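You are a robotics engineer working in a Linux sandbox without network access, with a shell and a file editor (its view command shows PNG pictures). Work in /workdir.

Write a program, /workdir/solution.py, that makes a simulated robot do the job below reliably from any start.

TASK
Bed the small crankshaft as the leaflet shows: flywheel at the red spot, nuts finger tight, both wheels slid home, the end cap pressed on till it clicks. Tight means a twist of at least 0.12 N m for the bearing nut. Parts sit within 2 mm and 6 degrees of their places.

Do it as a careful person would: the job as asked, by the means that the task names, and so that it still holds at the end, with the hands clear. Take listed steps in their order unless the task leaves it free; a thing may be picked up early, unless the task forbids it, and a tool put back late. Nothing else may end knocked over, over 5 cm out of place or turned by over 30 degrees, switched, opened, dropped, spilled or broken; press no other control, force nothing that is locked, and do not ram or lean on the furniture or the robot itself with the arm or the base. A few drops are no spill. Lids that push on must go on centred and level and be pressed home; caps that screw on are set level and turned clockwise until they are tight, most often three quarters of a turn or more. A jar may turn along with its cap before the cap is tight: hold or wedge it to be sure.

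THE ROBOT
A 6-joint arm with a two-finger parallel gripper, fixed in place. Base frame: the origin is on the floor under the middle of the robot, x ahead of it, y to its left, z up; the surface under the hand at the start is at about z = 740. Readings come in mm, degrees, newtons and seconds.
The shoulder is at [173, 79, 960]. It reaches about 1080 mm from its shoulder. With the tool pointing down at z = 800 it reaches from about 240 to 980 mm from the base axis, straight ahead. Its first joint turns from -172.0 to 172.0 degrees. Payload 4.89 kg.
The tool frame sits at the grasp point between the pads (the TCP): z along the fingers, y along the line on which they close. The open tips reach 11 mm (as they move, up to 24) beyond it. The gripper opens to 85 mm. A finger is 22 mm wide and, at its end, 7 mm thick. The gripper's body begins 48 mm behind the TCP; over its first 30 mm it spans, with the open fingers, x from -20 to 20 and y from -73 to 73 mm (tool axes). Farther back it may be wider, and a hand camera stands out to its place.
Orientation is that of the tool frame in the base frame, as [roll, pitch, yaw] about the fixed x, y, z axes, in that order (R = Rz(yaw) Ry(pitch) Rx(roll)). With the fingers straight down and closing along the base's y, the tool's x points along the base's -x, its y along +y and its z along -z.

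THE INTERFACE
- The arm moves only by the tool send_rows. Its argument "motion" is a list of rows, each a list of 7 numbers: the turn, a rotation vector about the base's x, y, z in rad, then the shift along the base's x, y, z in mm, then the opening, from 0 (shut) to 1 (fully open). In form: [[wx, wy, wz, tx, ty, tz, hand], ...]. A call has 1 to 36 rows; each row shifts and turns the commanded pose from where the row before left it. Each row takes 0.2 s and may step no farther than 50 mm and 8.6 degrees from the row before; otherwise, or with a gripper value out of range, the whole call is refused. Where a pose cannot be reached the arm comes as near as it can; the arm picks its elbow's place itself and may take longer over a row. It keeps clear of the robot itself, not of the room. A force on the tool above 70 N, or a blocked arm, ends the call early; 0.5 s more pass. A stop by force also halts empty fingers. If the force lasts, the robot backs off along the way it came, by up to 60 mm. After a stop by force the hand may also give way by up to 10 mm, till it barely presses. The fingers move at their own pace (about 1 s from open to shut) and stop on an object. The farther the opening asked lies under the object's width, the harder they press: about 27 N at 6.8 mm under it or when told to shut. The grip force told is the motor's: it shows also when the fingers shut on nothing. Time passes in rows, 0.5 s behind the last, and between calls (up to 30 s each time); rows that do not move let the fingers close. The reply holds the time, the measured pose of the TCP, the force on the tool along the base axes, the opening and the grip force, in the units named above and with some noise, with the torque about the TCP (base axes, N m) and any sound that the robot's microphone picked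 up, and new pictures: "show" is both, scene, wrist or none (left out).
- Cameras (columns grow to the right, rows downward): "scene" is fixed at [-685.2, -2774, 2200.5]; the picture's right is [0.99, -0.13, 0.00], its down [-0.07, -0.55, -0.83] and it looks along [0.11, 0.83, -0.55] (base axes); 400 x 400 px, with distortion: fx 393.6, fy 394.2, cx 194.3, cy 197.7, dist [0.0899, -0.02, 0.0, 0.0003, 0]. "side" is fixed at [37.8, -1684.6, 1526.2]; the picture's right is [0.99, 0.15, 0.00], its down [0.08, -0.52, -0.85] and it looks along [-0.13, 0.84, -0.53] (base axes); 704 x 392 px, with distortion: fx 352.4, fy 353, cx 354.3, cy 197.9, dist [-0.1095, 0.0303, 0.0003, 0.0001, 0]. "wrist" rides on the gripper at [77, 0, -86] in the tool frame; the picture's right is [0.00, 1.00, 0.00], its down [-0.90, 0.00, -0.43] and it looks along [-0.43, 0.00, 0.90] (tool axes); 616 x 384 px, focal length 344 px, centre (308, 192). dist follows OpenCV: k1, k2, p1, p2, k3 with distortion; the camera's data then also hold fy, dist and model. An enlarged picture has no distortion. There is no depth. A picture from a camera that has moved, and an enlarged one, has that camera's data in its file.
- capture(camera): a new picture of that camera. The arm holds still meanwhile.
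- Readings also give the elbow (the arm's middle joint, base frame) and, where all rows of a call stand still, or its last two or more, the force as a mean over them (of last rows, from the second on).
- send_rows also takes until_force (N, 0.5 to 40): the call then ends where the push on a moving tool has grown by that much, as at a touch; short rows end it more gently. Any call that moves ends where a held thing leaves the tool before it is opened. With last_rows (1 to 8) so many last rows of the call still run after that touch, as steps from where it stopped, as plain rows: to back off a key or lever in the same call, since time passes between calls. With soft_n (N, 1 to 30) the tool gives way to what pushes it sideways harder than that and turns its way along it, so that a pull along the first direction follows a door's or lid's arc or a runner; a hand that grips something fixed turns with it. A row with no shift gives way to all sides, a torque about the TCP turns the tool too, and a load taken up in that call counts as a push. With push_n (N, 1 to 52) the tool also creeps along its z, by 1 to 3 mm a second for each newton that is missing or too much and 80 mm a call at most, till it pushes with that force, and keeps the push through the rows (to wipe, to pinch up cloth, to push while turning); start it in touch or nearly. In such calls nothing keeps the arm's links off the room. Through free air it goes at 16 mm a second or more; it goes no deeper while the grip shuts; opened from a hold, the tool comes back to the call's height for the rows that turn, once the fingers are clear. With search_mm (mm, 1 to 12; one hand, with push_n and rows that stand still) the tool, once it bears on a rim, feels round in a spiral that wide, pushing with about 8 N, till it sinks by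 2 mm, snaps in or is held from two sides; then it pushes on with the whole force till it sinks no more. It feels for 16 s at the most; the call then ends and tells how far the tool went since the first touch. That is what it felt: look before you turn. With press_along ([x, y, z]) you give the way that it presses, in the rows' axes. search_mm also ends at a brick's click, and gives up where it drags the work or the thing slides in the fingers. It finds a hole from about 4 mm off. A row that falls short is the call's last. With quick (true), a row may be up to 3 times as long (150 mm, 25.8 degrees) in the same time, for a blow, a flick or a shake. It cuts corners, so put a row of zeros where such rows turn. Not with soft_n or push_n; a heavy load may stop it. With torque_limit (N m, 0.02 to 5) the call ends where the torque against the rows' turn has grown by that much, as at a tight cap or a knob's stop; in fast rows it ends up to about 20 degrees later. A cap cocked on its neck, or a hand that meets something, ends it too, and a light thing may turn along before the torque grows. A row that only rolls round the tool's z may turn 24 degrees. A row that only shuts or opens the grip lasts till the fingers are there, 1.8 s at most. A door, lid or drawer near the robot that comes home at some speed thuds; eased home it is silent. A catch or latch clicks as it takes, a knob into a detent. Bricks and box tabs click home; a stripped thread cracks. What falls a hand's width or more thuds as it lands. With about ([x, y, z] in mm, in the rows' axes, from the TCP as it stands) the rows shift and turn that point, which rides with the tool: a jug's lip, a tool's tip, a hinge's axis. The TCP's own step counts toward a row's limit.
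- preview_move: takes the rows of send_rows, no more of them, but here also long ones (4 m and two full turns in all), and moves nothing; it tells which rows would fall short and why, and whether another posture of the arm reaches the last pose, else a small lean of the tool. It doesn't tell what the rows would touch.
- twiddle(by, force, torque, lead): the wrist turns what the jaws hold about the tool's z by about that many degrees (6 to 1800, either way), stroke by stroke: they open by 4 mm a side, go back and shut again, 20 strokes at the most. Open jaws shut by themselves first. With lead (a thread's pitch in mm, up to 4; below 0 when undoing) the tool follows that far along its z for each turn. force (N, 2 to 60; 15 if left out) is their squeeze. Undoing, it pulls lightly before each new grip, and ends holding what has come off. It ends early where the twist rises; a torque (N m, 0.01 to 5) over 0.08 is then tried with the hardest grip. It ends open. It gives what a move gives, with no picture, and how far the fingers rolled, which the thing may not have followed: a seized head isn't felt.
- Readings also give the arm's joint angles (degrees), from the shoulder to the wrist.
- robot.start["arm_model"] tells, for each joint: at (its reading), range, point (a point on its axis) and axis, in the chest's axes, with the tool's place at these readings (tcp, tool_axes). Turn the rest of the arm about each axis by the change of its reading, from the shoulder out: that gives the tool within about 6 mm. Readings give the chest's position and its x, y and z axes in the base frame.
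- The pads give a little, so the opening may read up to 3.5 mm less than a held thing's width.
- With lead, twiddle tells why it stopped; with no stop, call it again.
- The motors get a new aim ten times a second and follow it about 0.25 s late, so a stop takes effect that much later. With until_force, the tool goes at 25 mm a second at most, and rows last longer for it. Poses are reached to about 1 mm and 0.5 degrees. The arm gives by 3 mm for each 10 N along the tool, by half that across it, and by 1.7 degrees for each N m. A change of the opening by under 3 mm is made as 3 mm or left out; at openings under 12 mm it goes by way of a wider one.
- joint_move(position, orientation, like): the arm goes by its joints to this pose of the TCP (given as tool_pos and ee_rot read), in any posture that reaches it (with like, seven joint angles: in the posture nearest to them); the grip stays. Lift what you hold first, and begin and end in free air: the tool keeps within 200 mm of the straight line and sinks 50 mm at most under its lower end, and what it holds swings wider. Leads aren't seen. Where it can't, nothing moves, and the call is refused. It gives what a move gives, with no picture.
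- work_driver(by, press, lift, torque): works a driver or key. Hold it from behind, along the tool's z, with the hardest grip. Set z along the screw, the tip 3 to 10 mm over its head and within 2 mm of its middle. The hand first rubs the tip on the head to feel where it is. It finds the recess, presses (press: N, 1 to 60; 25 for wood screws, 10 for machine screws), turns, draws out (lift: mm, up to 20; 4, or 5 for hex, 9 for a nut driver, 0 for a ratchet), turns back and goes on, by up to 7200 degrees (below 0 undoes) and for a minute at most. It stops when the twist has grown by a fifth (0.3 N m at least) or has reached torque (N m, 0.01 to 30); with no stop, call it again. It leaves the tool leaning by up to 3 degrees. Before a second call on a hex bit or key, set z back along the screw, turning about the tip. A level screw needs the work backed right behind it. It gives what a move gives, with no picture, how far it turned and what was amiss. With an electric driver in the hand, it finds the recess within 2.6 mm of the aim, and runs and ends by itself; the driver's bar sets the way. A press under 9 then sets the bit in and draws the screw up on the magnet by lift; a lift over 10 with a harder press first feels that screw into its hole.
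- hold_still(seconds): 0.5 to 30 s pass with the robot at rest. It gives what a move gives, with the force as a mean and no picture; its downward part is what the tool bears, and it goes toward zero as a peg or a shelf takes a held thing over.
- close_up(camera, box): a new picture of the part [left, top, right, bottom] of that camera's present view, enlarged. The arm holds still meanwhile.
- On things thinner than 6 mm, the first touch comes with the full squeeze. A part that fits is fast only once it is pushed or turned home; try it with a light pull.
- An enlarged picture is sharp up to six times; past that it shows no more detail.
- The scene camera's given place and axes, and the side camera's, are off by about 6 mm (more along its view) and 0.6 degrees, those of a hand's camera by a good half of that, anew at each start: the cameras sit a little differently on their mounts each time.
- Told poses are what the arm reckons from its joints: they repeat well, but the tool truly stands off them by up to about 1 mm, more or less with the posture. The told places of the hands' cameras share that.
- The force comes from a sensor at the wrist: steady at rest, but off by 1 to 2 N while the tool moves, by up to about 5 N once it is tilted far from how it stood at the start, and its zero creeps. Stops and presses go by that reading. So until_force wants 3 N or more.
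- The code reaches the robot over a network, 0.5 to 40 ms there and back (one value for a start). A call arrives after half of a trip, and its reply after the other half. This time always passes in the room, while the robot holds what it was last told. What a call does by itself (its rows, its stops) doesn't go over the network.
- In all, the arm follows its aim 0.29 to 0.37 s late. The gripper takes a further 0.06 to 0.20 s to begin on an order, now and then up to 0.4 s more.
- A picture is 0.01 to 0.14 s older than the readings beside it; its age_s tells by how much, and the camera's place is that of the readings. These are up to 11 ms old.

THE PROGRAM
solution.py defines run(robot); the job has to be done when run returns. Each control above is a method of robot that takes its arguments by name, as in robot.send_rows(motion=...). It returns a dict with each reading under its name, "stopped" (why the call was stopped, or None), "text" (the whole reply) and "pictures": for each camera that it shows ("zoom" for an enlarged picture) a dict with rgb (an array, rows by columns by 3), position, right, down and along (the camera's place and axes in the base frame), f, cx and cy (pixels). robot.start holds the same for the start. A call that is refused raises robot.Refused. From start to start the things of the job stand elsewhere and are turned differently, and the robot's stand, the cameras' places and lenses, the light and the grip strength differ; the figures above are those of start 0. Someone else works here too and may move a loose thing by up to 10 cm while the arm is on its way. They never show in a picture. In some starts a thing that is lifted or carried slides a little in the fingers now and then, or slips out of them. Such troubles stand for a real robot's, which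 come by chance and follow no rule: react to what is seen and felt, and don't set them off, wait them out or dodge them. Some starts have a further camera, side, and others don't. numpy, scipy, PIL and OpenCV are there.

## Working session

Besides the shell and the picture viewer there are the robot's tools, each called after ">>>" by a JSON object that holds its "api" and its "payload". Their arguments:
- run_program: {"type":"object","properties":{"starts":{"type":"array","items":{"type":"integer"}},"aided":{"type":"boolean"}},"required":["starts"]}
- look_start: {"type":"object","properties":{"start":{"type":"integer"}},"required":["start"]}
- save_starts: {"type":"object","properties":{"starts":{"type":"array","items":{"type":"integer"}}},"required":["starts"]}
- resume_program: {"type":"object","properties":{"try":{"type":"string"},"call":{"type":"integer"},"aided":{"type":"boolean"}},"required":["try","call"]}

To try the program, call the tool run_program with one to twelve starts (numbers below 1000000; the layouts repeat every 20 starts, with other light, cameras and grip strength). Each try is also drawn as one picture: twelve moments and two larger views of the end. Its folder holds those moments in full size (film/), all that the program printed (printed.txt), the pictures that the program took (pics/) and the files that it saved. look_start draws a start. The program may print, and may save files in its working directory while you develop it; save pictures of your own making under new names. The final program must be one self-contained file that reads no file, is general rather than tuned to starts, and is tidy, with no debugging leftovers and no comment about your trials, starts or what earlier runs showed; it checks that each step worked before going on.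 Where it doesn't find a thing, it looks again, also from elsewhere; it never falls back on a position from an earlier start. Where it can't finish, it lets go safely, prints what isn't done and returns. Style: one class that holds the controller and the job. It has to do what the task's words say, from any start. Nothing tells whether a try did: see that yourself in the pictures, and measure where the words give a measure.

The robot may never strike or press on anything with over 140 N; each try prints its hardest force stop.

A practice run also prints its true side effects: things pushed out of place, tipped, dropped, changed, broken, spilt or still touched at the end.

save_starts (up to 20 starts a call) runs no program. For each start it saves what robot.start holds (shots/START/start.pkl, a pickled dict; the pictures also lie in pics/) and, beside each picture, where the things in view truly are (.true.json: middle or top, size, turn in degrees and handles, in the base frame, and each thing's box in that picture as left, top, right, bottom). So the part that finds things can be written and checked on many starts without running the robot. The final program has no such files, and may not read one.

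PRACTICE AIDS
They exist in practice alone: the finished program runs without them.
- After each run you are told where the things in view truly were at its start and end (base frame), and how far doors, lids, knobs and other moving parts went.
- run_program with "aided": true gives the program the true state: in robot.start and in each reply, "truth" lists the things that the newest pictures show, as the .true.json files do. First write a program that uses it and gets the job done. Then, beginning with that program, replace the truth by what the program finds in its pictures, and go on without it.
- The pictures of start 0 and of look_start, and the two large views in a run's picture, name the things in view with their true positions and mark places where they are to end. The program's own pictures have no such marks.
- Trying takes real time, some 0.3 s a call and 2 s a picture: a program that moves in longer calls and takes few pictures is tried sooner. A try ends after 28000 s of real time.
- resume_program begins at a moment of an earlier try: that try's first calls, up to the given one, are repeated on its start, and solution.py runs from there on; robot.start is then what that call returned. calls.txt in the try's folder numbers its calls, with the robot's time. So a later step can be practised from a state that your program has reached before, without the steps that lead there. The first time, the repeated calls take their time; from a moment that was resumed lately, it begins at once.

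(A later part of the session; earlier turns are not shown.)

View /workdir/runs/043_start147/film.png

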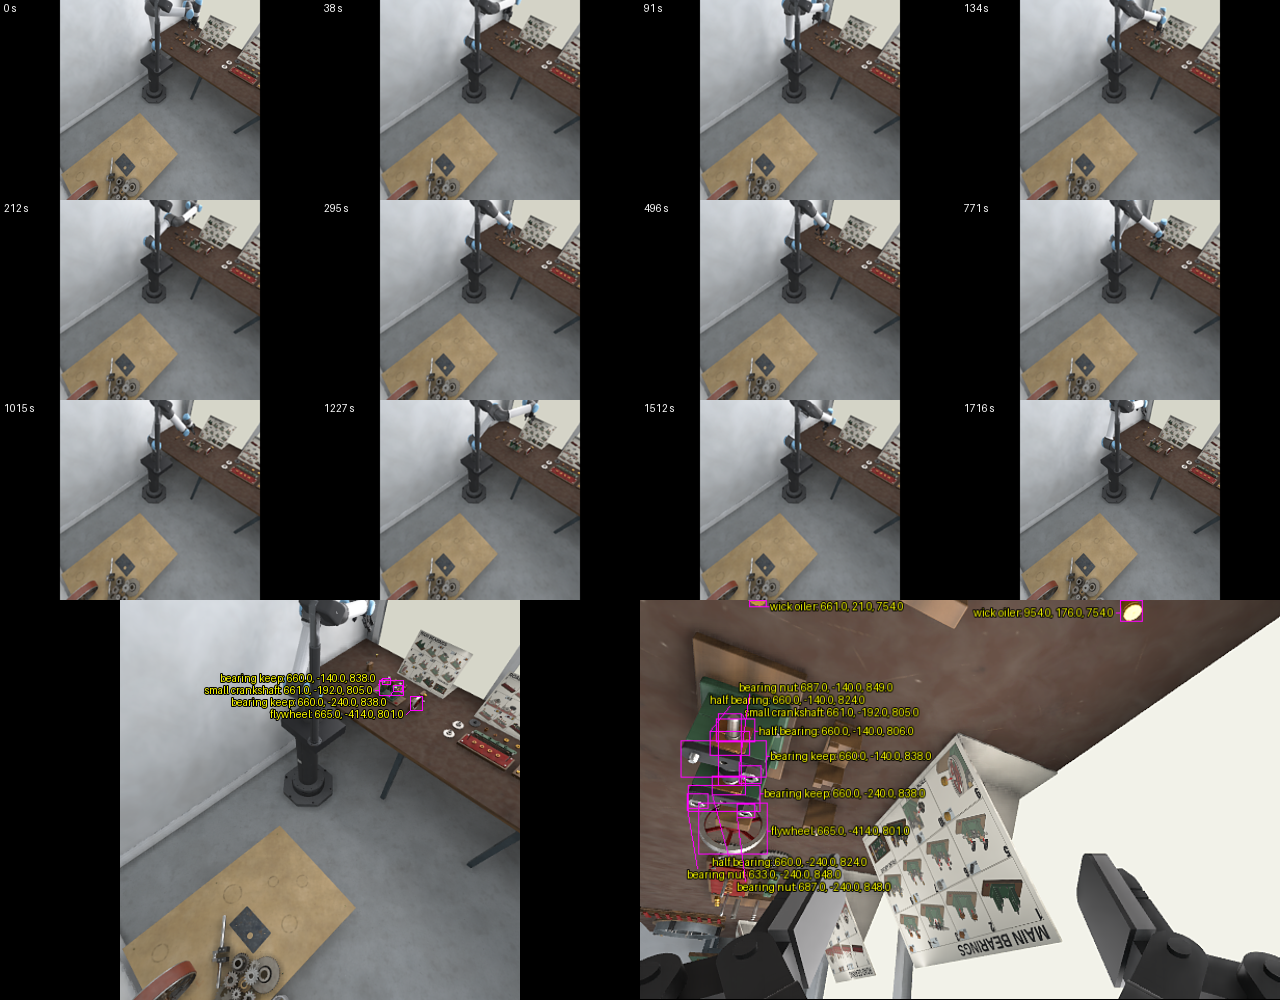

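```bash
cd /workdir; grep -n "find_upright\|calibrate" runs/043_start147/log.txt | cut -c1-100 | tail -8; grep -n "map_parts" runs/043_start147/log.txt | head -1 | cut -c1-1500; grep -n "lose\|novelt\|search_\|plan nut\|find_again" runs/043_start147/log.txt | head -50 | cut -c1-330; grep "map_parts" runs/031_start147/log.txt | head -1 | cut -c1-1200;  grep "lose" runs/031_start147/log.txt
```

```text
13:[74] SH find_upright True [0.88, 0.4, 0.38]
14:[74] SH find_upright True [0.78, 0.6, 0.47]
16:[110] SH calibrate True [0.91, 0.87]
17:[110] SH find_upright True [0.78, 0.75, 0.34]
18:[110] SH find_upright True [0.85, 0.48, 0.36]
19:[110] SH find_upright True [0.78, 0.51, 0.36]
20:[110] SH find_upright True [0.86, 0.39, 0.32]
21:[110] SH find_upright True [0.84, 0.61, 0.46]
22:[148] map_parts [('unkn', [137.0, 322.3, -0.0, -0.0, -0.0, -0.0]), ('keep', [118.0, 251.0, 4.1, 45.7, 0.0, -0.0]), ('nut', [154.4, 181.9, 5.6, 20.9, -0.0, -0.0]), ('nut', [173.3, 3.8, 5.6, 6.6, -0.0, -0.0]), ('nut', [163.6, -46.1, 5.5, 21.1, -0.0, -0.0]), ('unkn', [132.3, -89.7, 0.0, -0.0, -0.0, -0.0]), ('unkn', [136.8, -216.5, 0.0, -0.0, -0.0, -0.0]), ('unkn', [29.7, -211.0, 0.0, -0.0, -0.0, -0.0]), ('half', [-40.9, 164.6, 8.4, -150.4, 0.0, -180.0]), ('oile', [0.7, 210.4, 14.0, -0.0, -0.0, -0.0]), ('half', [-25.1, 262.0, 8.8, -33.2, -0.0, 180.0]), ('keep', [52.2, 402.0, 4.7, 93.3, 0.0, -0.0]), ('oile', [293.8, 364.9, 14.0, -0.0, -0.0, -0.0]), ('half', [307.3, 293.6, 8.6, 122.7, 0.0, -0.0]), ('half', [-260.3, 219.9, 8.5, 31.7, -0.0, -0.0])]
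49:[213] novelties [([3.0, -226.0, 28.0], 560), ([133.0, -218.0, 22.0], 357), ([124.0, -83.0, 39.0], 333), ([146.0, 321.0, 31.0], 61)]
50:[220] search_space []
52:[235] search_table [('unkn', [-4.8, -229.0, 0.0, -0.0, -0.0, -0.0]), ('unkn', [39.6, -223.7, 0.0, -0.0, -0.0, -0.0]), ('unkn', [122.0, -217.8, 0.0, -0.0, -0.0, -0.0]), ('unkn', [115.7, 324.7, -0.0, -0.0, -0.0, -0.0])]
53:[241] search_space [('cran', [120.9, -0.3, 42.4, 0.1, 7.6, -0.0])]
54:[241] search_space []
55:[241] find_again None   [114.9, -9.7, 140.9]
118:[377] == plan nut ([173.3, 3.8, 5.6, 6.6, -0.0, -0.0], 'cost 0.0', 'in_hand', [0.0, 0.0, 20.5, 150.0, 0.0, 180.0], 29)  
131:[401] == plan nut ([154.4, 181.9, 5.6, 20.9, -0.0, -0.0], 'cost 0.0', 'in_hand', [0.0, -0.0, 20.5, 150.0, 0.0, 180.0], 29)  
144:[428] == plan nut ([163.6, -46.1, 5.5, 21.1, -0.0, -0.0], 'cost 0.2', 'in_hand', [-0.0, 0.0, 20.5, 150.0, -0.0, -180.0], 29)  
157:[455] == plan nut None  
158:[455] == plan nut None  DICE
159:[474] novelties [([-23.0, 3.0, 51.0], 1212), ([5.0, -226.0, 28.0], 563), ([114.0, 4.0, 45.0], 2107), ([134.0, -218.0, 22.0], 378), ([122.0, 313.0, 96.0], 20), ([140.0, 321.0, 29.0], 89)]
160:[483] search_space [('nut', [146.8, 313.4, 28.9, 169.9, -29.8, 86.4])]
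161:[483] search_space []
162:[483] search_space []
163:[483] search_space []
164:[483] search_space []
166:[483] search_table [('nut', [146.8, 313.4, 28.9, 169.9, -29.8, 86.4]), ('unkn', [141.7, 333.9, -0.0, -0.0, -0.0, -0.0]), ('unkn', [128.3, 323.0, -0.0, -0.0, -0.0, -0.0]), ('unkn', [149.8, -212.6, 0.0, -0.0, -0.0, -0.0]), ('unkn', [122.4, -222.4, 0.0, -0.0, -0.0, -0.0]), ('unkn', [17.2, -223.0, 0.0, -0.0, -0.0, -0.0])]
167:[483] search_space []
168:[483] find_again None   [125.4, 351.5, 109.0]
169:[483] == plan nut None  
170:[483] == plan nut None  DICE
171:[483] !! lose nut [147. 313.  29.] not held
172:[502] novelties [([-23.0, 2.0, 50.0], 1185), ([4.0, -226.0, 28.0], 544), ([114.0, 4.0, 43.0], 2070), ([133.0, -218.0, 23.0], 362), ([146.0, 321.0, 31.0], 61)]
173:[509] search_space [('nut', [132.8, 317.0, 53.1, -177.5, -8.9, 85.9])]
174:[509] search_space []
175:[509] search_space []
176:[509] search_space []
177:[509] search_space []
179:[509] search_table [('nut', [132.8, 317.0, 53.1, -177.5, -8.9, 85.9]), ('unkn', [128.9, 322.9, -0.0, -0.0, -0.0, -0.0]), ('unkn', [140.0, 338.0, -0.0, -0.0, -0.0, -0.0]), ('unkn', [149.0, -212.9, 0.0, -0.0, -0.0, -0.0]), ('unkn', [121.5, -223.1, 0.0, -0.0, -0.0, -0.0]), ('unkn', [16.5, -222.5, 0.0, -0.0, -0.0, -0.0])]
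180:[509] search_space []
181:[509] find_again None   [134.1, 295.6, 111.0]
182:[509] == plan nut ([132.8, 317.0, 53.1, -177.5, -8.9, 85.9], 'cost 6.4', 'in_hand', [-8.0, -0.0, 24.0, -90.0, 0.0, -94.1], 29) ASIDE 
188:[521] == plan nut ([136.6, 317.5, 53.1, -174.5, -8.9, 85.9], 'cost 6.7', 'in_hand', [8.0, 0.0, 24.0, 90.0, 0.0, -94.1], 29) ASIDE 
194:[531] == plan nut ([137.8, 315.8, 53.1, -178.8, -8.9, 85.9], 'cost 8.3', 'in_hand', [7.9, 0.0, 23.0, 90.0, 0.0, -86.6], 29) ASIDE 
198:[534] == plan nut ([127.8, 316.5, 53.1, 177.1, -8.9, 85.9], 'cost 8.0', 'in_hand', [6.9, 1.2, 25.5, 79.2, 28.2, -112.0], 31.5) ASIDE 
201:[541] !! lose nut [121. 330.  87.] DROP
203:[560] novelties [([-23.0, 2.0, 52.0], 1284), ([3.0, -226.0, 28.0], 562), ([114.0, 6.0, 45.0], 1963), ([133.0, -218.0, 23.0], 358), ([146.0, 321.0, 32.0], 58)]
204:[567] search_space [('nut', [134.6, 317.0, 52.4, -178.1, -0.2, -91.9])]
205:[567] search_space []
206:[567] search_space []
207:[567] search_space []
208:[567] search_space []
210:[567] search_table [('nut', [134.6, 317.0, 52.4, -178.1, -0.2, -91.9]), ('unkn', [133.3, 329.9, -0.0, -0.0, -0.0, -0.0]), ('unkn', [149.2, -212.7, 0.0, -0.0, -0.0, -0.0]), ('unkn', [121.9, -222.3, 0.0, -0.0, -0.0, -0.0]), ('unkn', [19.1, -222.9, 0.0, -0.0, -0.0, -0.0])]
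211:[567] search_space []
212:[567] find_again None   [133.4, 294.7, 113.5]
213:[567] == plan nut ([134.6, 317.0, 52.4, -178.1, -0.2, -91.9], 'cost 5.8', 'in_hand', [8.0, 0.0, 24.0, 90.0, 0.0, 88.1], 29) ASIDE 
219:[577] == plan nut ([131.5, 317.3, 52.4, -179.8, -0.2, -91.9], 'cost 6.2', 'in_hand', [-7.9, 0.0, 23.0, -90.0, 0.0, 95.6], 29) ASIDE 
225:[587] == plan nut ([132.4, 317.3, 52.4, -179.6, -0.2, -91.9], 'cost 6.2', 'in_hand', [-7.9, 0.0, 25.1, -90.0, 0.0, 80.6], 29) ASIDE 
231:[596] == plan nut ([131.9, 318.0, 52.5, 180.0, -0.2, -91.9], 'cost 6.9', 'in_hand', [8.0, 0.0, 24.0, 90.0, 0.0, 88.1], 29) ASIDE 
[63] map_parts [('keep', [115.7, 252.2, 4.3, 45.7, 0.0, -0.0]), ('nut', [152.5, 183.4, 5.6, 20.1, -0.0, -0.0]), ('oile', [-1.2, 210.9, 13.8, 0.5, -0.0, -0.0]), ('half', [-27.3, 262.3, 8.5, -33.0, -0.0, 180.0]), ('half', [-41.9, 164.6, 8.5, -151.0, -0.0, -180.0]), ('half', [-262.3, 218.1, 8.6, 31.6, 0.0, -0.0]), ('keep', [48.6, 402.9, 4.3, 93.4, 0.0, -0.0]), ('oile', [290.6, 367.8, 14.0, 0.5, -0.0, -0.0]), ('half', [304.5, 296.4, 8.5, 122.5, 0.0, 0.0]), ('nut', [173.1, 5.2, 5.6, 7.2, -0.0, -0.0]), ('nut', [163.9, -44.2, 5.4, 20.4, -0.0, -0.0]), ('nut', [123.9, -220.3, 5.4, 34.1, 0.0, -0.0])]
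```

```bash
cd /workdir; cat src/[a-z]_*.py > solution.py; cp solution.py /tmp/final_candidate_3.py; md5sum solution.py; python -m py_compile solution.py; awk 'length>120' solution.py | wc -l; grep -n "open(\|truth\|pickle" solution.py; python -m pyflakes solution.py 2>&1 | head
```

```text
0baffea0ffc6af442b16e721ffebecd1  solution.py
0
python3.13: No module named pyflakes
```

>>> {"api": "run_program", "payload": {"starts": [320,321,322,323,324,325,326,327,328,329]}}

```text
start 320: the program ran to its end; ended at 1420 s after 508 calls; force stops 0; side effects: none; picture: runs/044_start320/film.png
truly, at the start (base frame, mm): small crankshaft middle [680.0, -143.0, 774.0], turned -180.0 degrees; half bearing middle [684.0, 275.0, 749.0], turned -148.0 degrees; half bearing middle [585.0, 41.0, 749.0], turned -106.0 degrees; bearing keep middle [732.0, -7.0, 745.0], turned -84.0 degrees; wick oiler middle [539.0, 69.0, 754.0], turned 166.0 degrees; half bearing middle [449.0, -39.0, 749.0], turned 35.0 degrees; half bearing middle [471.0, 158.0, 749.0], turned -65.0 degrees; bearing keep middle [321.0, 37.0, 745.0], turned 30.0 degrees; wick oiler middle [745.0, 154.0, 754.0], turned -22.0 degrees; flywheel middle [565.0, -364.0, 801.0], turned 90.0 degrees; road pinion middle [690.0, 185.0, 784.0], turned -90.0 degrees; bearing nut middle [767.0, -126.0, 745.0], turned -13.0 degrees; bearing nut middle [671.0, -274.0, 745.0], turned 97.0 degrees; bearing nut middle [758.0, -204.0, 745.0], turned -59.0 degrees; bearing nut middle [751.0, -322.0, 745.0], turned -142.0 degrees; end cap middle [695.0, -352.0, 784.0], turned 90.0 degrees
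truly, at the end (base frame, mm): small crankshaft middle [561.0, -144.0, 805.0], turned 2.0 degrees; half bearing middle [560.0, -89.0, 806.0], turned -90.0 degrees; half bearing middle [560.0, -190.0, 824.0], turned -90.0 degrees; bearing keep middle [560.0, -190.0, 838.0], turned 1.0 degrees; wick oiler middle [560.0, -190.0, 848.0], turned 152.0 degrees; half bearing middle [560.0, -190.0, 806.0], turned 90.0 degrees; half bearing middle [560.0, -89.0, 824.0], turned -90.0 degrees; bearing keep middle [560.0, -90.0, 838.0], turned -1.0 degrees; wick oiler middle [560.0, -90.0, 848.0], turned -51.0 degrees; flywheel middle [560.0, -220.0, 814.0], turned 21.0 degrees; road pinion middle [560.0, -61.0, 814.0], turned -179.0 degrees; bearing nut middle [587.0, -190.0, 848.0], turned -16.0 degrees; bearing nut middle [587.0, -90.0, 848.0], turned 113.0 degrees; bearing nut middle [533.0, -190.0, 848.0], turned -68.0 degrees; bearing nut middle [533.0, -90.0, 848.0], turned 163.0 degrees; leaflet middle [899.0, -140.0, 873.0], turned -90.0 degrees
The crankshaft slipped out of the fingers and has to be found again.
The crankshaft is bedded, with all parts on.

start 321: the program ran to its end; ended at 1541 s after 549 calls; force stops 0; side effects: none; picture: runs/044_start321/film.png
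truly, at the start (base frame, mm): small crankshaft middle [780.0, -143.0, 774.0], turned -180.0 degrees; half bearing middle [850.0, 232.0, 749.0], turned -126.0 degrees; half bearing middle [698.0, 44.0, 749.0], turned -99.0 degrees; bearing keep middle [844.0, 27.0, 745.0], turned 65.0 degrees; wick oiler middle [726.0, -90.0, 754.0], turned -21.0 degrees; half bearing middle [791.0, 252.0, 749.0], turned -85.0 degrees; half bearing middle [559.0, 148.0, 749.0], turned -72.0 degrees; bearing keep middle [873.0, 129.0, 745.0], turned -27.0 degrees; wick oiler middle [552.0, 23.0, 754.0], turned 114.0 degrees; flywheel middle [665.0, -364.0, 801.0], turned 90.0 degrees; road pinion middle [790.0, 185.0, 784.0], turned -90.0 degrees; bearing nut middle [752.0, 71.0, 745.0], turned 150.0 degrees
truly, at the end (base frame, mm): small crankshaft middle [660.0, -144.0, 805.0], turned 176.0 degrees; half bearing middle [660.0, -190.0, 806.0], turned -90.0 degrees; half bearing middle [660.0, -190.0, 824.0], turned -90.0 degrees; bearing keep middle [660.0, -90.0, 838.0], turned -1.0 degrees; wick oiler middle [660.0, -90.0, 848.0], turned -35.0 degrees; half bearing middle [660.0, -89.0, 806.0], turned -90.0 degrees; half bearing middle [660.0, -89.0, 824.0], turned -90.0 degrees; bearing keep middle [660.0, -189.0, 838.0], turned 0.0 degrees; wick oiler middle [660.0, -190.0, 848.0], turned 98.0 degrees; flywheel middle [660.0, -220.0, 814.0], turned 7.0 degrees; bearing nut middle [687.0, -90.0, 848.0], turned 112.0 degrees; bearing nut middle [633.0, -190.0, 848.0], turned -96.0 degrees; bearing nut middle [687.0, -190.0, 848.0], turned 43.0 degrees; bearing nut middle [633.0, -90.0, 848.0], turned -77.0 degrees; leaflet middle [999.0, -140.0, 873.0], turned -90.0 degrees
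The crankshaft is bedded, with all parts on.

start 322: the program ran to its end; ended at 1780 s after 580 calls; force stops 0; side effects: none; picture: runs/044_start322/film.png
truly, at the start (base frame, mm): 
truly, at the end (base frame, mm): small crankshaft middle [569.0, 294.0, 805.0], turned 48.0 degrees; half bearing middle [530.0, 333.0, 806.0], turned -45.0 degrees; half bearing middle [601.0, 261.0, 824.0], turned -45.0 degrees; bearing keep middle [530.0, 332.0, 838.0], turned -135.0 degrees; wick oiler middle [601.0, 261.0, 848.0], turned -19.0 degrees; half bearing middle [601.0, 261.0, 806.0], turned -45.0 degrees; half bearing middle [530.0, 333.0, 824.0], turned -45.0 degrees; bearing keep middle [601.0, 261.0, 838.0], turned -135.0 degrees; wick oiler middle [530.0, 332.0, 848.0], turned -136.0 degrees; flywheel middle [623.0, 240.0, 814.0], turned 47.0 degrees; bearing nut middle [549.0, 351.0, 848.0], turned 101.0 degrees; bearing nut middle [620.0, 281.0, 848.0], turned -147.0 degrees; bearing nut middle [582.0, 243.0, 848.0], turned 41.0 degrees; bearing nut middle [511.0, 313.0, 848.0], turned 145.0 degrees; end cap middle [639.0, 224.0, 815.0], turned -135.0 degrees; leaflet middle [805.0, 536.0, 873.0], turned -45.0 degrees
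The end cap slipped out of the fingers and has to be found again.
The crankshaft is bedded, with all parts on.

start 323: the program ran to its end; ended at 1374 s after 514 calls; force stops 0; side effects: none; picture: runs/044_start323/film.png
truly, at the start (base frame, mm): 
truly, at the end (base frame, mm): small crankshaft middle [639.0, 224.0, 805.0], turned 50.0 degrees; half bearing middle [672.0, 191.0, 806.0], turned 135.0 degrees; half bearing middle [600.0, 262.0, 824.0], turned -45.0 degrees; bearing keep middle [671.0, 191.0, 838.0], turned -135.0 degrees; wick oiler middle [601.0, 261.0, 848.0], turned -147.0 degrees; half bearing middle [601.0, 262.0, 806.0], turned -45.0 degrees; half bearing middle [672.0, 190.0, 824.0], turned -45.0 degrees; bearing keep middle [601.0, 262.0, 838.0], turned -135.0 degrees; wick oiler middle [671.0, 191.0, 848.0], turned -177.0 degrees; flywheel middle [693.0, 169.0, 814.0], turned 51.0 degrees; road pinion middle [581.0, 282.0, 814.0], turned -135.0 degrees; bearing nut middle [582.0, 243.0, 848.0], turned -150.0 degrees; bearing nut middle [620.0, 281.0, 848.0], turned -82.0 degrees; bearing nut middle [653.0, 172.0, 848.0], turned 158.0 degrees; bearing nut middle [691.0, 210.0, 848.0], turned -91.0 degrees; leaflet middle [838.0, 498.0, 873.0], turned -49.0 degrees
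The crankshaft is bedded, with all parts on.

start 324: the program ran to its end; ended at 2646 s after 901 calls; force stops 0; side effects: none; picture: runs/044_start324/film.png
truly, at the start (base frame, mm): 
truly, at the end (base frame, mm): small crankshaft middle [609.0, -92.0, 805.0], turned 179.0 degrees; half bearing middle [610.0, -140.0, 806.0], turned -90.0 degrees; half bearing middle [610.0, -140.0, 824.0], turned -90.0 degrees; bearing keep middle [610.0, -140.0, 838.0], turned -180.0 degrees; wick oiler middle [610.0, -40.0, 848.0], turned 156.0 degrees; half bearing middle [610.0, -40.0, 806.0], turned 90.0 degrees; half bearing middle [610.0, -40.0, 824.0], turned -90.0 degrees; bearing keep middle [610.0, -40.0, 838.0], turned 0.0 degrees; flywheel middle [610.0, -168.0, 814.0], turned 137.0 degrees; bearing nut middle [637.0, -40.0, 848.0], turned 172.0 degrees; bearing nut middle [583.0, -40.0, 848.0], turned 105.0 degrees; bearing nut middle [637.0, -140.0, 848.0], turned 43.0 degrees; end cap middle [610.0, -192.0, 815.0], turned -180.0 degrees; leaflet middle [958.0, -80.0, 873.0], turned -91.0 degrees
The half bearing slipped out of the fingers and has to be found again.
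The end cap slipped out of the fingers and has to be found again.
The end cap slipped out of the fingers and has to be found again.
The pinion slipped out of the fingers and has to be found again.
The pinion slipped out of the fingers and has to be found again.
Stopped: no pinion could be found and picked up. Not fitted: 1 x pinion

start 325: the program ran to its end; ended at 1445 s after 493 calls; force stops 0; side effects: none; picture: runs/044_start325/film.png
truly, at the start (base frame, mm): 
truly, at the end (base frame, mm): small crankshaft middle [660.0, -94.0, 805.0], turned 9.0 degrees; half bearing middle [660.0, -40.0, 806.0], turned 90.0 degrees; half bearing middle [660.0, -140.0, 824.0], turned -90.0 degrees; bearing keep middle [660.0, -40.0, 838.0], turned 0.0 degrees; wick oiler middle [660.0, -40.0, 848.0], turned 18.0 degrees; half bearing middle [660.0, -140.0, 806.0], turned 90.0 degrees; half bearing middle [660.0, -40.0, 824.0], turned -90.0 degrees; bearing keep middle [660.0, -140.0, 838.0], turned 180.0 degrees; wick oiler middle [660.0, -140.0, 848.0], turned -149.0 degrees; flywheel middle [660.0, -171.0, 814.0], turned 179.0 degrees; road pinion middle [660.0, -11.0, 814.0], turned -180.0 degrees; bearing nut middle [687.0, -40.0, 848.0], turned -128.0 degrees; bearing nut middle [687.0, -140.0, 848.0], turned -75.0 degrees; bearing nut middle [633.0, -140.0, 848.0], turned 112.0 degrees; bearing nut middle [633.0, -40.0, 848.0], turned 43.0 degrees; end cap middle [660.0, -194.0, 815.0], turned 1.0 degrees
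The crankshaft is bedded, with all parts on.

start 326: the program ran to its end; ended at 1455 s after 534 calls; force stops 0; side effects: none; picture: runs/044_start326/film.png
truly, at the start (base frame, mm): 
truly, at the end (base frame, mm): small crankshaft middle [559.0, -144.0, 805.0], turned 180.0 degrees; half bearing middle [560.0, -190.0, 806.0], turned -90.0 degrees; half bearing middle [560.0, -190.0, 824.0], turned -90.0 degrees; bearing keep middle [560.0, -190.0, 838.0], turned 0.0 degrees; wick oiler middle [560.0, -90.0, 848.0], turned 68.0 degrees; half bearing middle [560.0, -90.0, 806.0], turned 90.0 degrees; half bearing middle [560.0, -90.0, 824.0], turned -90.0 degrees; bearing keep middle [560.0, -90.0, 838.0], turned 0.0 degrees; wick oiler middle [560.0, -190.0, 848.0], turned -65.0 degrees; flywheel middle [560.0, -221.0, 814.0], turned 174.0 degrees; road pinion middle [560.0, -61.0, 814.0], turned 0.0 degrees; bearing nut middle [533.0, -90.0, 848.0], turned 165.0 degrees; bearing nut middle [587.0, -90.0, 848.0], turned -66.0 degrees; bearing nut middle [587.0, -190.0, 848.0], turned -135.0 degrees; bearing nut middle [533.0, -190.0, 848.0], turned -127.0 degrees; end cap middle [560.0, -244.0, 815.0], turned 180.0 degrees
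The crankshaft is bedded, with all parts on.

start 327: the program ran to its end; ended at 1421 s after 507 calls; force stops 0; side effects: none; picture: runs/044_start327/film.png
truly, at the start (base frame, mm): small crankshaft middle [780.0, -193.0, 774.0], turned 180.0 degrees; half bearing middle [967.0, 104.0, 749.0], turned -147.0 degrees; half bearing middle [619.0, -25.0, 749.0], turned -60.0 degrees; bearing keep middle [778.0, 61.0, 745.0], turned 46.0 degrees; wick oiler middle [954.0, 176.0, 754.0], turned -32.0 degrees; half bearing middle [400.0, 30.0, 749.0], turned 122.0 degrees; half bearing middle [635.0, 72.0, 749.0], turned -123.0 degrees; bearing keep middle [713.0, 213.0, 745.0], turned -87.0 degrees; wick oiler middle [661.0, 21.0, 754.0], turned 74.0 degrees; flywheel middle [665.0, -414.0, 801.0], turned 90.0 degrees; road pinion middle [790.0, 135.0, 784.0], turned -90.0 degrees; bearing nut middle [834.0, -186.0, 745.0], turned -53.0 degrees
truly, at the end (base frame, mm): small crankshaft middle [660.0, -194.0, 805.0], turned 2.0 degrees; half bearing middle [660.0, -140.0, 806.0], turned -90.0 degrees; half bearing middle [660.0, -140.0, 824.0], turned -90.0 degrees; bearing keep middle [660.0, -140.0, 838.0], turned 0.0 degrees; wick oiler middle [660.0, -140.0, 848.0], turned -62.0 degrees; half bearing middle [660.0, -240.0, 806.0], turned 90.0 degrees; half bearing middle [660.0, -240.0, 824.0], turned -90.0 degrees; bearing keep middle [660.0, -240.0, 838.0], turned -180.0 degrees; wick oiler middle [660.0, -240.0, 848.0], turned 59.0 degrees; flywheel middle [660.0, -271.0, 814.0], turned 53.0 degrees; bearing nut middle [687.0, -140.0, 848.0], turned 116.0 degrees; bearing nut middle [633.0, -240.0, 848.0], turned -63.0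 degrees; bearing nut middle [687.0, -240.0, 848.0], turned -133.0 degrees; bearing nut middle [633.0, -140.0, 848.0], turned -12.0 degrees; leaflet middle [1006.0, -283.0, 873.0], turned -91.0 degrees
The crankshaft is bedded, with all parts on.

start 328: the program ran to its end; ended at 1508 s after 529 calls; force stops 0; side effects: none; picture: runs/044_start328/film.png
truly, at the start (base frame, mm): 
truly, at the end (base frame, mm): small crankshaft middle [610.0, -144.0, 805.0], turned 179.0 degrees; half bearing middle [610.0, -190.0, 806.0], turned 90.0 degrees; half bearing middle [610.0, -190.0, 824.0], turned -90.0 degrees; bearing keep middle [610.0, -190.0, 838.0], turned 0.0 degrees; wick oiler middle [611.0, -89.0, 848.0], turned -94.0 degrees; half bearing middle [610.0, -89.0, 806.0], turned -90.0 degrees; half bearing middle [610.0, -89.0, 824.0], turned -90.0 degrees; bearing keep middle [610.0, -89.0, 838.0], turned 0.0 degrees; wick oiler middle [610.0, -190.0, 848.0], turned 155.0 degrees; flywheel middle [610.0, -220.0, 814.0], turned 21.0 degrees; road pinion middle [610.0, -61.0, 814.0], turned -176.0 degrees; bearing nut middle [637.0, -190.0, 848.0], turned 45.0 degrees; bearing nut middle [637.0, -90.0, 848.0], turned 53.0 degrees; bearing nut middle [583.0, -190.0, 848.0], turned -66.0 degrees; bearing nut middle [583.0, -90.0, 848.0], turned 105.0 degrees; end cap middle [610.0, -243.0, 815.0], turned 1.0 degrees
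The crankshaft is bedded, with all parts on.

start 329: the program ran to its end; ended at 1579 s after 548 calls; force stops 0; side effects: none; picture: runs/044_start329/film.png
truly, at the start (base frame, mm): small crankshaft middle [591.0, -511.0, 774.0], turned 135.0 degrees; half bearing middle [888.0, -318.0, 749.0], turned 86.0 degrees; half bearing middle [734.0, -367.0, 749.0], turned -119.0 degrees; bearing keep middle [833.0, -81.0, 745.0], turned -129.0 degrees; wick oiler middle [496.0, -242.0, 754.0], turned -169.0 degrees; half bearing middle [801.0, -228.0, 749.0], turned 179.0 degrees; half bearing middle [563.0, -255.0, 749.0], turned -135.0 degrees; bearing keep middle [857.0, -150.0, 745.0], turned 62.0 degrees; flywheel middle [354.0, -587.0, 801.0], turned 45.0 degrees; road pinion middle [830.0, -287.0, 784.0], turned -135.0 degrees; end cap middle [454.0, -670.0, 784.0], turned 45.0 degrees
truly, at the end (base frame, mm): small crankshaft middle [507.0, -428.0, 805.0], turned -43.0 degrees; half bearing middle [474.0, -460.0, 806.0], turned 45.0 degrees; half bearing middle [545.0, -389.0, 824.0], turned -135.0 degrees; bearing keep middle [474.0, -460.0, 838.0], turned 135.0 degrees; wick oiler middle [473.0, -460.0, 848.0], turned 176.0 degrees; half bearing middle [545.0, -389.0, 806.0], turned -135.0 degrees; half bearing middle [473.0, -460.0, 824.0], turned -135.0 degrees; bearing keep middle [544.0, -389.0, 838.0], turned -45.0 degrees; wick oiler middle [544.0, -389.0, 848.0], turned -11.0 degrees; flywheel middle [452.0, -482.0, 814.0], turned -34.0 degrees; bearing nut middle [455.0, -441.0, 848.0], turned 10.0 degrees; bearing nut middle [563.0, -408.0, 848.0], turned 10.0 degrees; bearing nut middle [493.0, -479.0,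 848.0], turned 122.0 degrees; bearing nut middle [525.0, -370.0, 848.0], turned 62.0 degrees; end cap middle [436.0, -498.0, 815.0], turned -45.0 degrees; leaflet middle [748.0, -664.0, 873.0], turned -135.0 degrees
The nut slipped out of the fingers and has to be found again.
The crankshaft is bedded, with all parts on.
```

```bash
cd /workdir; ls runs/044_start324/pics | grep png | tail -90 | tr '\n' ' '; tail -190 runs/044_start324/calls.txt | awk '{printf "%s %s %s; ", $1,$2,substr($4,1,4)}'
```

```text
735_zoom.png 739_zoom.png 741_zoom.png 743_zoom.png 746_zoom.png 748_zoom.png 753_zoom.png 757_zoom.png 759_zoom.png 761_zoom.png 763_zoom.png 765_zoom.png 767_zoom.png 769_zoom.png 771_zoom.png 774_zoom.png 776_zoom.png 778_zoom.png 782_wrist.png 784_wrist.png 786_wrist.png 788_wrist.png 790_wrist.png 792_wrist.png 794_wrist.png 796_wrist.png 798_wrist.png 801_zoom.png 805_zoom.png 808_zoom.png 812_zoom.png 816_zoom.png 818_zoom.png 821_zoom.png 823_zoom.png 825_zoom.png 828_zoom.png 830_zoom.png 832_zoom.png 835_zoom.png 837_zoom.png 839_zoom.png 841_zoom.png 843_zoom.png 845_zoom.png 849_wrist.png 851_wrist.png 853_wrist.png 855_wrist.png 857_wrist.png 859_wrist.png 861_wrist.png 863_wrist.png 865_wrist.png 868_zoom.png 872_zoom.png 876_zoom.png 881_zoom.png 884_zoom.png 886_zoom.png 889_zoom.png 891_zoom.png 893_zoom.png 896_zoom.png 898_zoom.png 900_zoom.png 903_zoom.png 905_zoom.png 907_zoom.png 911_wrist.png 913_wrist.png 915_wrist.png 917_wrist.png 919_wrist.png 922_wrist.png 924_wrist.png 926_wrist.png 928_wrist.png 931_zoom.png 935_zoom.png 939_zoom.png 944_zoom.png 947_zoom.png 949_zoom.png 952_zoom.png 955_zoom.png 958_zoom.png 960_zoom.png 962_zoom.png 964_zoom.png 712 1942.0 send; 713 1942.0 clos; 714 1950.2 send; 715 1950.3 clos; 716 1954.1 send; 717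 1954.1 clos; 718 1957.9 send; 719 1957.9 clos; 720 1984.0 send; 721 1987.3 send; 722 1988.5 send; 723 1988.5 capt; 724 1991.2 send; 725 1991.3 capt; 726 1993.9 send; 727 1994.0 capt; 728 1996.2 send; 729 1996.3 capt; 730 1998.8 send; 731 1998.8 capt; 732 2001.3 send; 733 2001.3 capt; 734 2003.2 send; 735 2003.2 capt; 736 2005.9 send; 737 2005.9 capt; 738 2008.6 send; 739 2008.7 capt; 740 2014.0 send; 741 2015.2 send; 742 2015.2 clos; 743 2016.5 send; 744 2020.8 send; 745 2022.0 send; 746 2022.0 clos; 747 2025.9 send; 748 2027.2 send; 749 2027.2 clos; 750 2059.4 send; 751 2060.8 send; 752 2060.8 clos; 753 2062.4 send; 754 2066.6 send; 755 2067.8 send; 756 2067.8 clos; 757 2071.7 send; 758 2071.7 clos; 759 2102.6 send; 760 2104.4 send; 761 2104.4 clos; 762 2109.4 send; 763 2109.4 clos; 764 2113.8 send; 765 2113.8 clos; 766 2146.9 send; 767 2148.1 send; 768 2148.1 clos; 769 2153.1 send; 770 2153.2 clos; 771 2157.0 send; 772 2157.1 clos; 773 2190.3 send; 774 2190.3 clos; 775 2193.9 send; 776 2193.9 clos; 777 2198.7 send; 778 2198.7 clos; 779 2207.4 send; 780 2207.4 clos; 781 2211.3 send; 782 2211.3 clos; 783 2215.2 send; 784 2215.2 clos; 785 2242.5 send; 786 2247.2 send; 787 2248.4 send; 788 2248.4 capt; 789 2251.1 send; 790 2251.2 capt; 791 2253.8 send; 792 2253.9 capt; 793 2256.2 send; 794 2256.2 capt; 795 2258.7 send; 796 2258.7 capt; 797 2261.2 send; 798 2261.3 capt; 799 2263.2 send; 800 2263.2 capt; 801 2265.9 send; 802 2266.0 capt; 803 2268.7 send; 804 2268.7 capt; 805 2274.5 send; 806 2275.7 send; 807 2275.7 clos; 808 2277.1 send; 809 2280.1 send; 810 2281.3 send; 811 2281.3 clos; 812 2282.7 send; 813 2286.7 send; 814 2287.9 send; 815 2288.0 clos; 816 2318.8 send; 817 2320.2 send; 818 2321.6 send; 819 2321.7 clos; 820 2326.8 send; 821 2328.0 send; 822 2328.0 clos; 823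 2332.6 send; 824 2332.6 clos; 825 2363.4 send; 826 2366.4 send; 827 2366.5 clos; 828 2370.4 send; 829 2370.4 clos; 830 2374.4 send; 831 2374.4 clos; 832 2407.4 send; 833 2408.7 send; 834 2408.7 clos; 835 2412.3 send; 836 2412.3 clos; 837 2418.1 send; 838 2418.1 clos; 839 2426.9 send; 840 2428.1 send; 841 2428.1 clos; 842 2432.1 send; 843 2432.1 clos; 844 2436.0 send; 845 2436.0 clos; 846 2463.9 send; 847 2468.6 send; 848 2468.6 capt; 849 2471.3 send; 850 2471.3 capt; 851 2474.0 send; 852 2474.1 capt; 853 2476.4 send; 854 2476.4 capt; 855 2478.9 send; 856 2478.9 capt; 857 2481.5 send; 858 2482.7 send; 859 2482.7 capt; 860 2484.6 send; 861 2484.7 capt; 862 2487.4 send; 863 2487.4 capt; 864 2490.1 send; 865 2490.1 capt; 866 2495.7 send; 867 2496.9 send; 868 2496.9 clos; 869 2498.3 send; 870 2501.4 send; 871 2502.6 send; 872 2502.6 clos; 873 2504.0 send; 874 2508.0 send; 875 2509.2 send; 876 2509.3 clos; 877 2540.1 send; 878 2541.5 send; 879 2542.8 send; 880 2544.0 send; 881 2544.0 clos; 882 2549.1 send; 883 2550.3 send; 884 2550.4 clos; 885 2554.8 send; 886 2554.9 clos; 887 2587.7 send; 888 2588.9 send; 889 2588.9 clos; 890 2594.5 send; 891 2594.6 clos; 892 2598.2 send; 893 2599.4 send; 894 2599.4 clos; 895 2608.7 send; 896 2608.7 clos; 897 2612.5 send; 898 2612.6 clos; 899 2616.4 send; 900 2616.4 clos; 901 2645.8 send; 
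```

View /workdir/runs/044_start324/film.png

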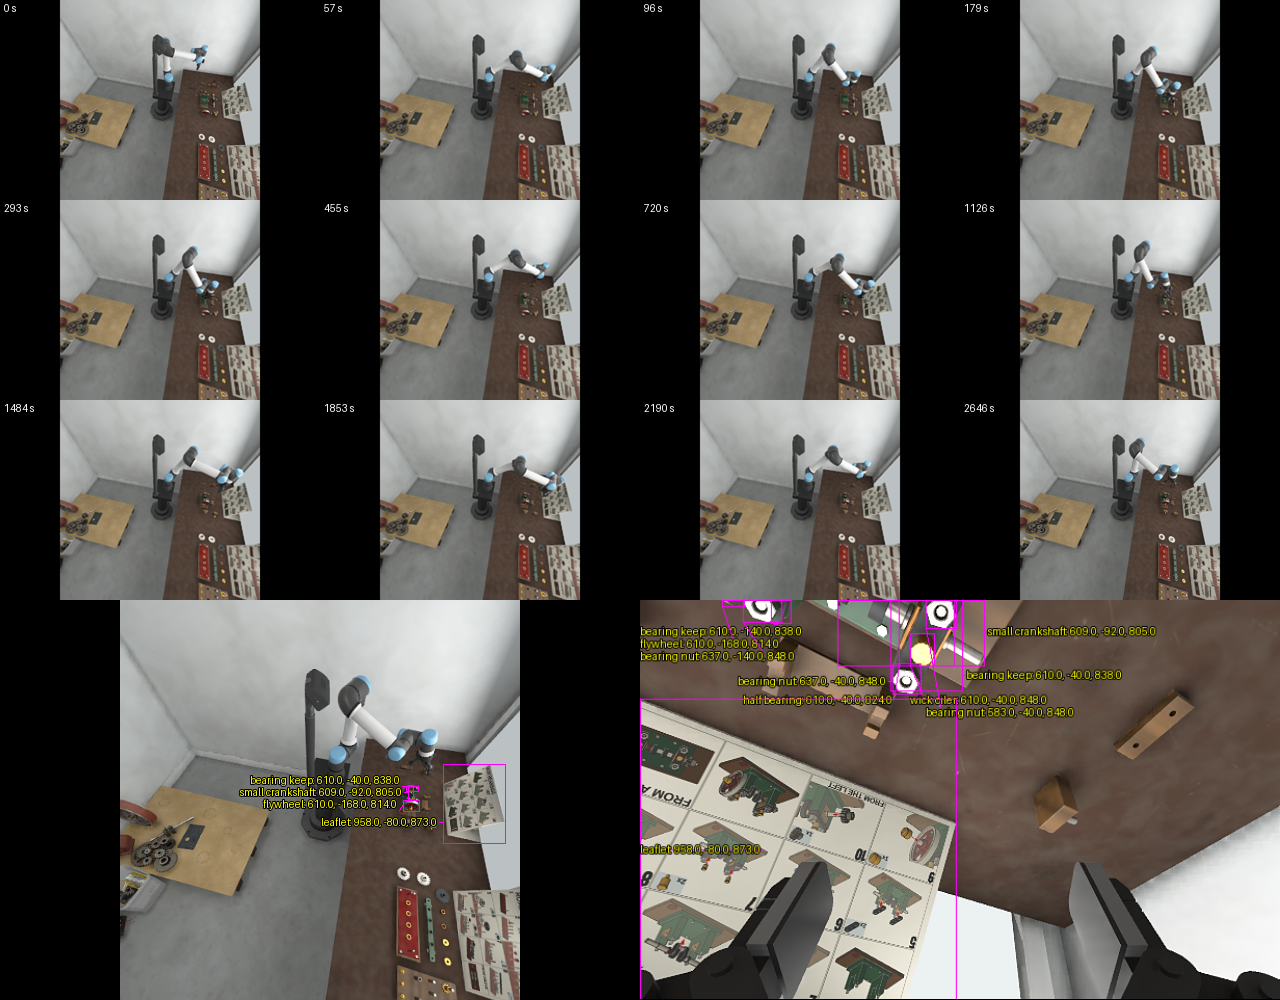

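```bash
cd /workdir/dev; cat > t61.py <<'EOF'
import sys,cv2,glob,numpy as np
D=f'/workdir/runs/{sys.argv[1]}/pics/'
ims=[]; c=int(sys.argv[2]); w=1480//c
a,b=map(int,sys.argv[3:5]); kind=sys.argv[5] if len(sys.argv)>5 else ''
for p in sorted(glob.glob(D+f'*{kind}.png')):
    n=int(p.split('/')[-1][:3])
    if a<=n<=b:
        im=cv2.resize(cv2.imread(p),(w,w*384//616),interpolation=cv2.INTER_AREA); cv2.putText(im,str(n),(5,15),0,.5,(0,255,255)); ims.append(im)
while len(ims)%c: ims.append(ims[0]*0)
cv2.imwrite('a.png',np.vstack([np.hstack(ims[i:i+c]) for i in range(0,len(ims),c)]))
EOF
ls ../runs/044_start324/pics | grep png | tr '\n' ' ' | tail -c 2200 | head -c 1000; python t61.py 044_start324 6 690 780 zoom
```

```text
.png 439_zoom.png 442_zoom.png 451_zoom.png 452_zoom.png 467_zoom.png 470_zoom.png 479_zoom.png 480_zoom.png 488_zoom.png 489_zoom.png 498_zoom.png 502_zoom.png 510_zoom.png 511_zoom.png 521_zoom.png 524_zoom.png 532_zoom.png 533_zoom.png 549_zoom.png 553_zoom.png 562_wrist.png 564_wrist.png 566_wrist.png 568_wrist.png 571_wrist.png 573_wrist.png 575_wrist.png 577_wrist.png 579_wrist.png 581_zoom.png 583_zoom.png 585_zoom.png 588_zoom.png 596_wrist.png 598_wrist.png 600_wrist.png 602_wrist.png 604_wrist.png 606_wrist.png 608_wrist.png 610_wrist.png 613_wrist.png 616_zoom.png 618_zoom.png 620_zoom.png 623_zoom.png 632_zoom.png 633_zoom.png 645_zoom.png 648_zoom.png 662_wrist.png 664_wrist.png 666_wrist.png 668_wrist.png 670_wrist.png 672_wrist.png 674_wrist.png 676_wrist.png 678_wrist.png 680_zoom.png 684_zoom.png 689_zoom.png 692_zoom.png 698_zoom.png 706_zoom.png 714_wrist.png 717_wrist.png 719_wrist.png 721_wrist.png 723_wrist.png 725_wrist.png 727_wrist.png 729_wrist.png 731_wrist.p
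```

View /workdir/dev/a.png

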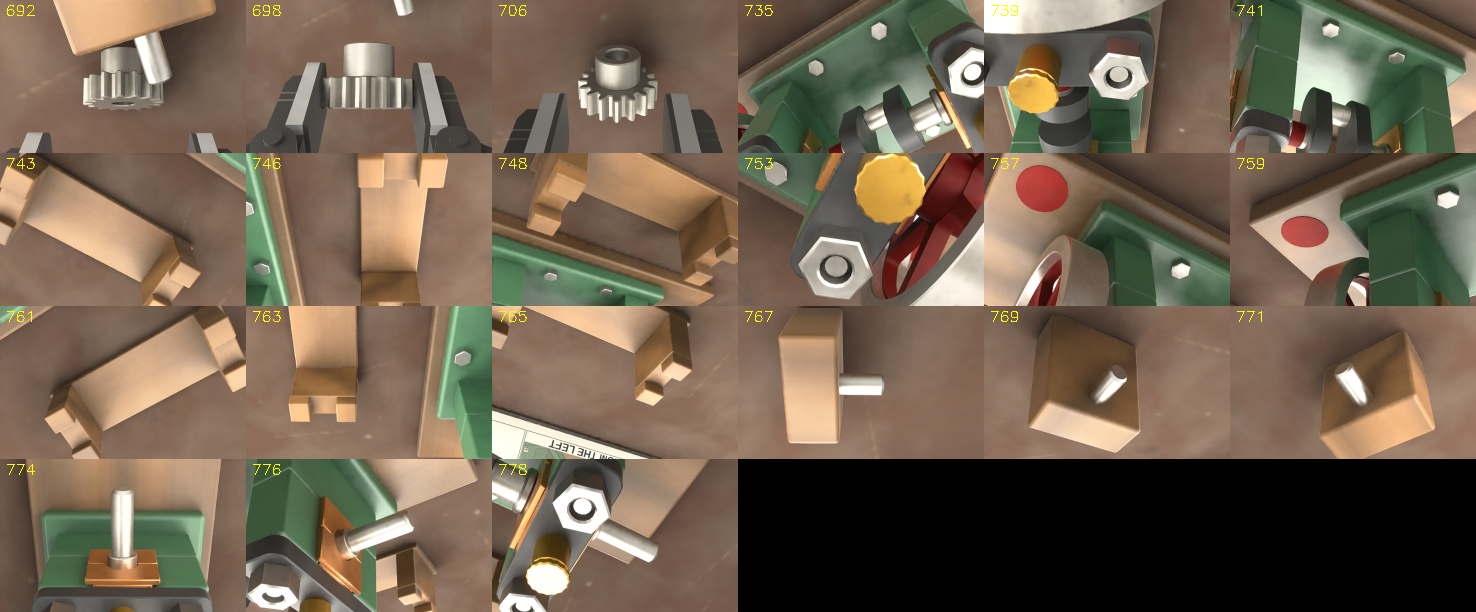

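```bash
cd /workdir/dev; python t61.py 044_start324 3 714 731 wrist; for n in 692 698 706; do cat ../runs/044_start324/pics/${n}_zoom.json; echo; done; sed -n 630,680p ../runs/044_start324/calls.txt | awk '{printf "%s %s %s; ", $1,$2,substr($4,1,4)}'; cat ../runs/044_start324/printed.txt; ls ../runs/044_start324/film
```

```text
{"position": [735.3, 200.4, 920.9], "right": [-0.9489, 0.3123, -0.0463], "down": [0.2839, 0.9082, 0.3074], "along": [0.1381, 0.2786, -0.9504], "f": 985.6, "cx": 323.8, "cy": 209.2, "age_s": 0.104}
{"position": [736.6, 193.2, 954.4], "right": [-0.954, 0.2963, -0.0467], "down": [0.2684, 0.9128, 0.3078], "along": [0.1338, 0.2811, -0.9503], "f": 830.8, "cx": 328.5, "cy": 58.0, "age_s": 0.121}
{"position": [332.1, 310.9, 914.5], "right": [-0.0022, 1.0, 0.0009], "down": [0.9042, 0.0017, 0.4272], "along": [0.4272, 0.0018, -0.9042], "f": 1023.7, "cx": 333.3, "cy": 113.1, "age_s": 0.117}
630 1689.2 send; 631 1690.4 send; 632 1691.7 send; 633 1691.7 clos; 634 1703.3 send; 635 1705.8 send; 636 1705.8 clos; 637 1707.1 send; 638 1709.5 send; 639 1710.7 send; 640 1712.3 send; 641 1713.6 send; 642 1713.6 clos; 643 1717.5 send; 644 1718.7 send; 645 1720.7 send; 646 1721.9 send; 647 1723.1 send; 648 1724.3 send; 649 1726.4 send; 650 1726.4 clos; 651 1727.7 send; 652 1730.1 send; 653 1731.4 send; 654 1732.8 send; 655 1734.9 send; 656 1739.5 send; 657 1739.6 capt; 658 1742.3 send; 659 1743.5 send; 660 1743.5 capt; 661 1746.2 send; 662 1746.2 capt; 663 1748.5 send; 664 1748.5 capt; 665 1751.0 send; 666 1751.0 capt; 667 1753.5 send; 668 1753.6 capt; 669 1755.5 send; 670 1755.5 capt; 671 1758.2 send; 672 1758.2 capt; 673 1760.9 send; 674 1760.9 capt; 675 1766.2 send; 676 1767.4 send; 677 1768.6 send; 678 1768.6 clos; 679 1769.9 send; 680 1774.1 send; The half bearing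 slipped out of the fingers and has to be found again.
The end cap slipped out of the fingers and has to be found again.
The end cap slipped out of the fingers and has to be found again.
The pinion slipped out of the fingers and has to be found again.
The pinion slipped out of the fingers and has to be found again.
Stopped: no pinion could be found and picked up. Not fitted: 1 x pinion
00_0s.png
01_57s.png
02_96s.png
03_179s.png
04_293s.png
05_455s.png
06_720s.png
07_1126s.png
08_1484s.png
09_1853s.png
10_2190s.png
11_2646s.png
```

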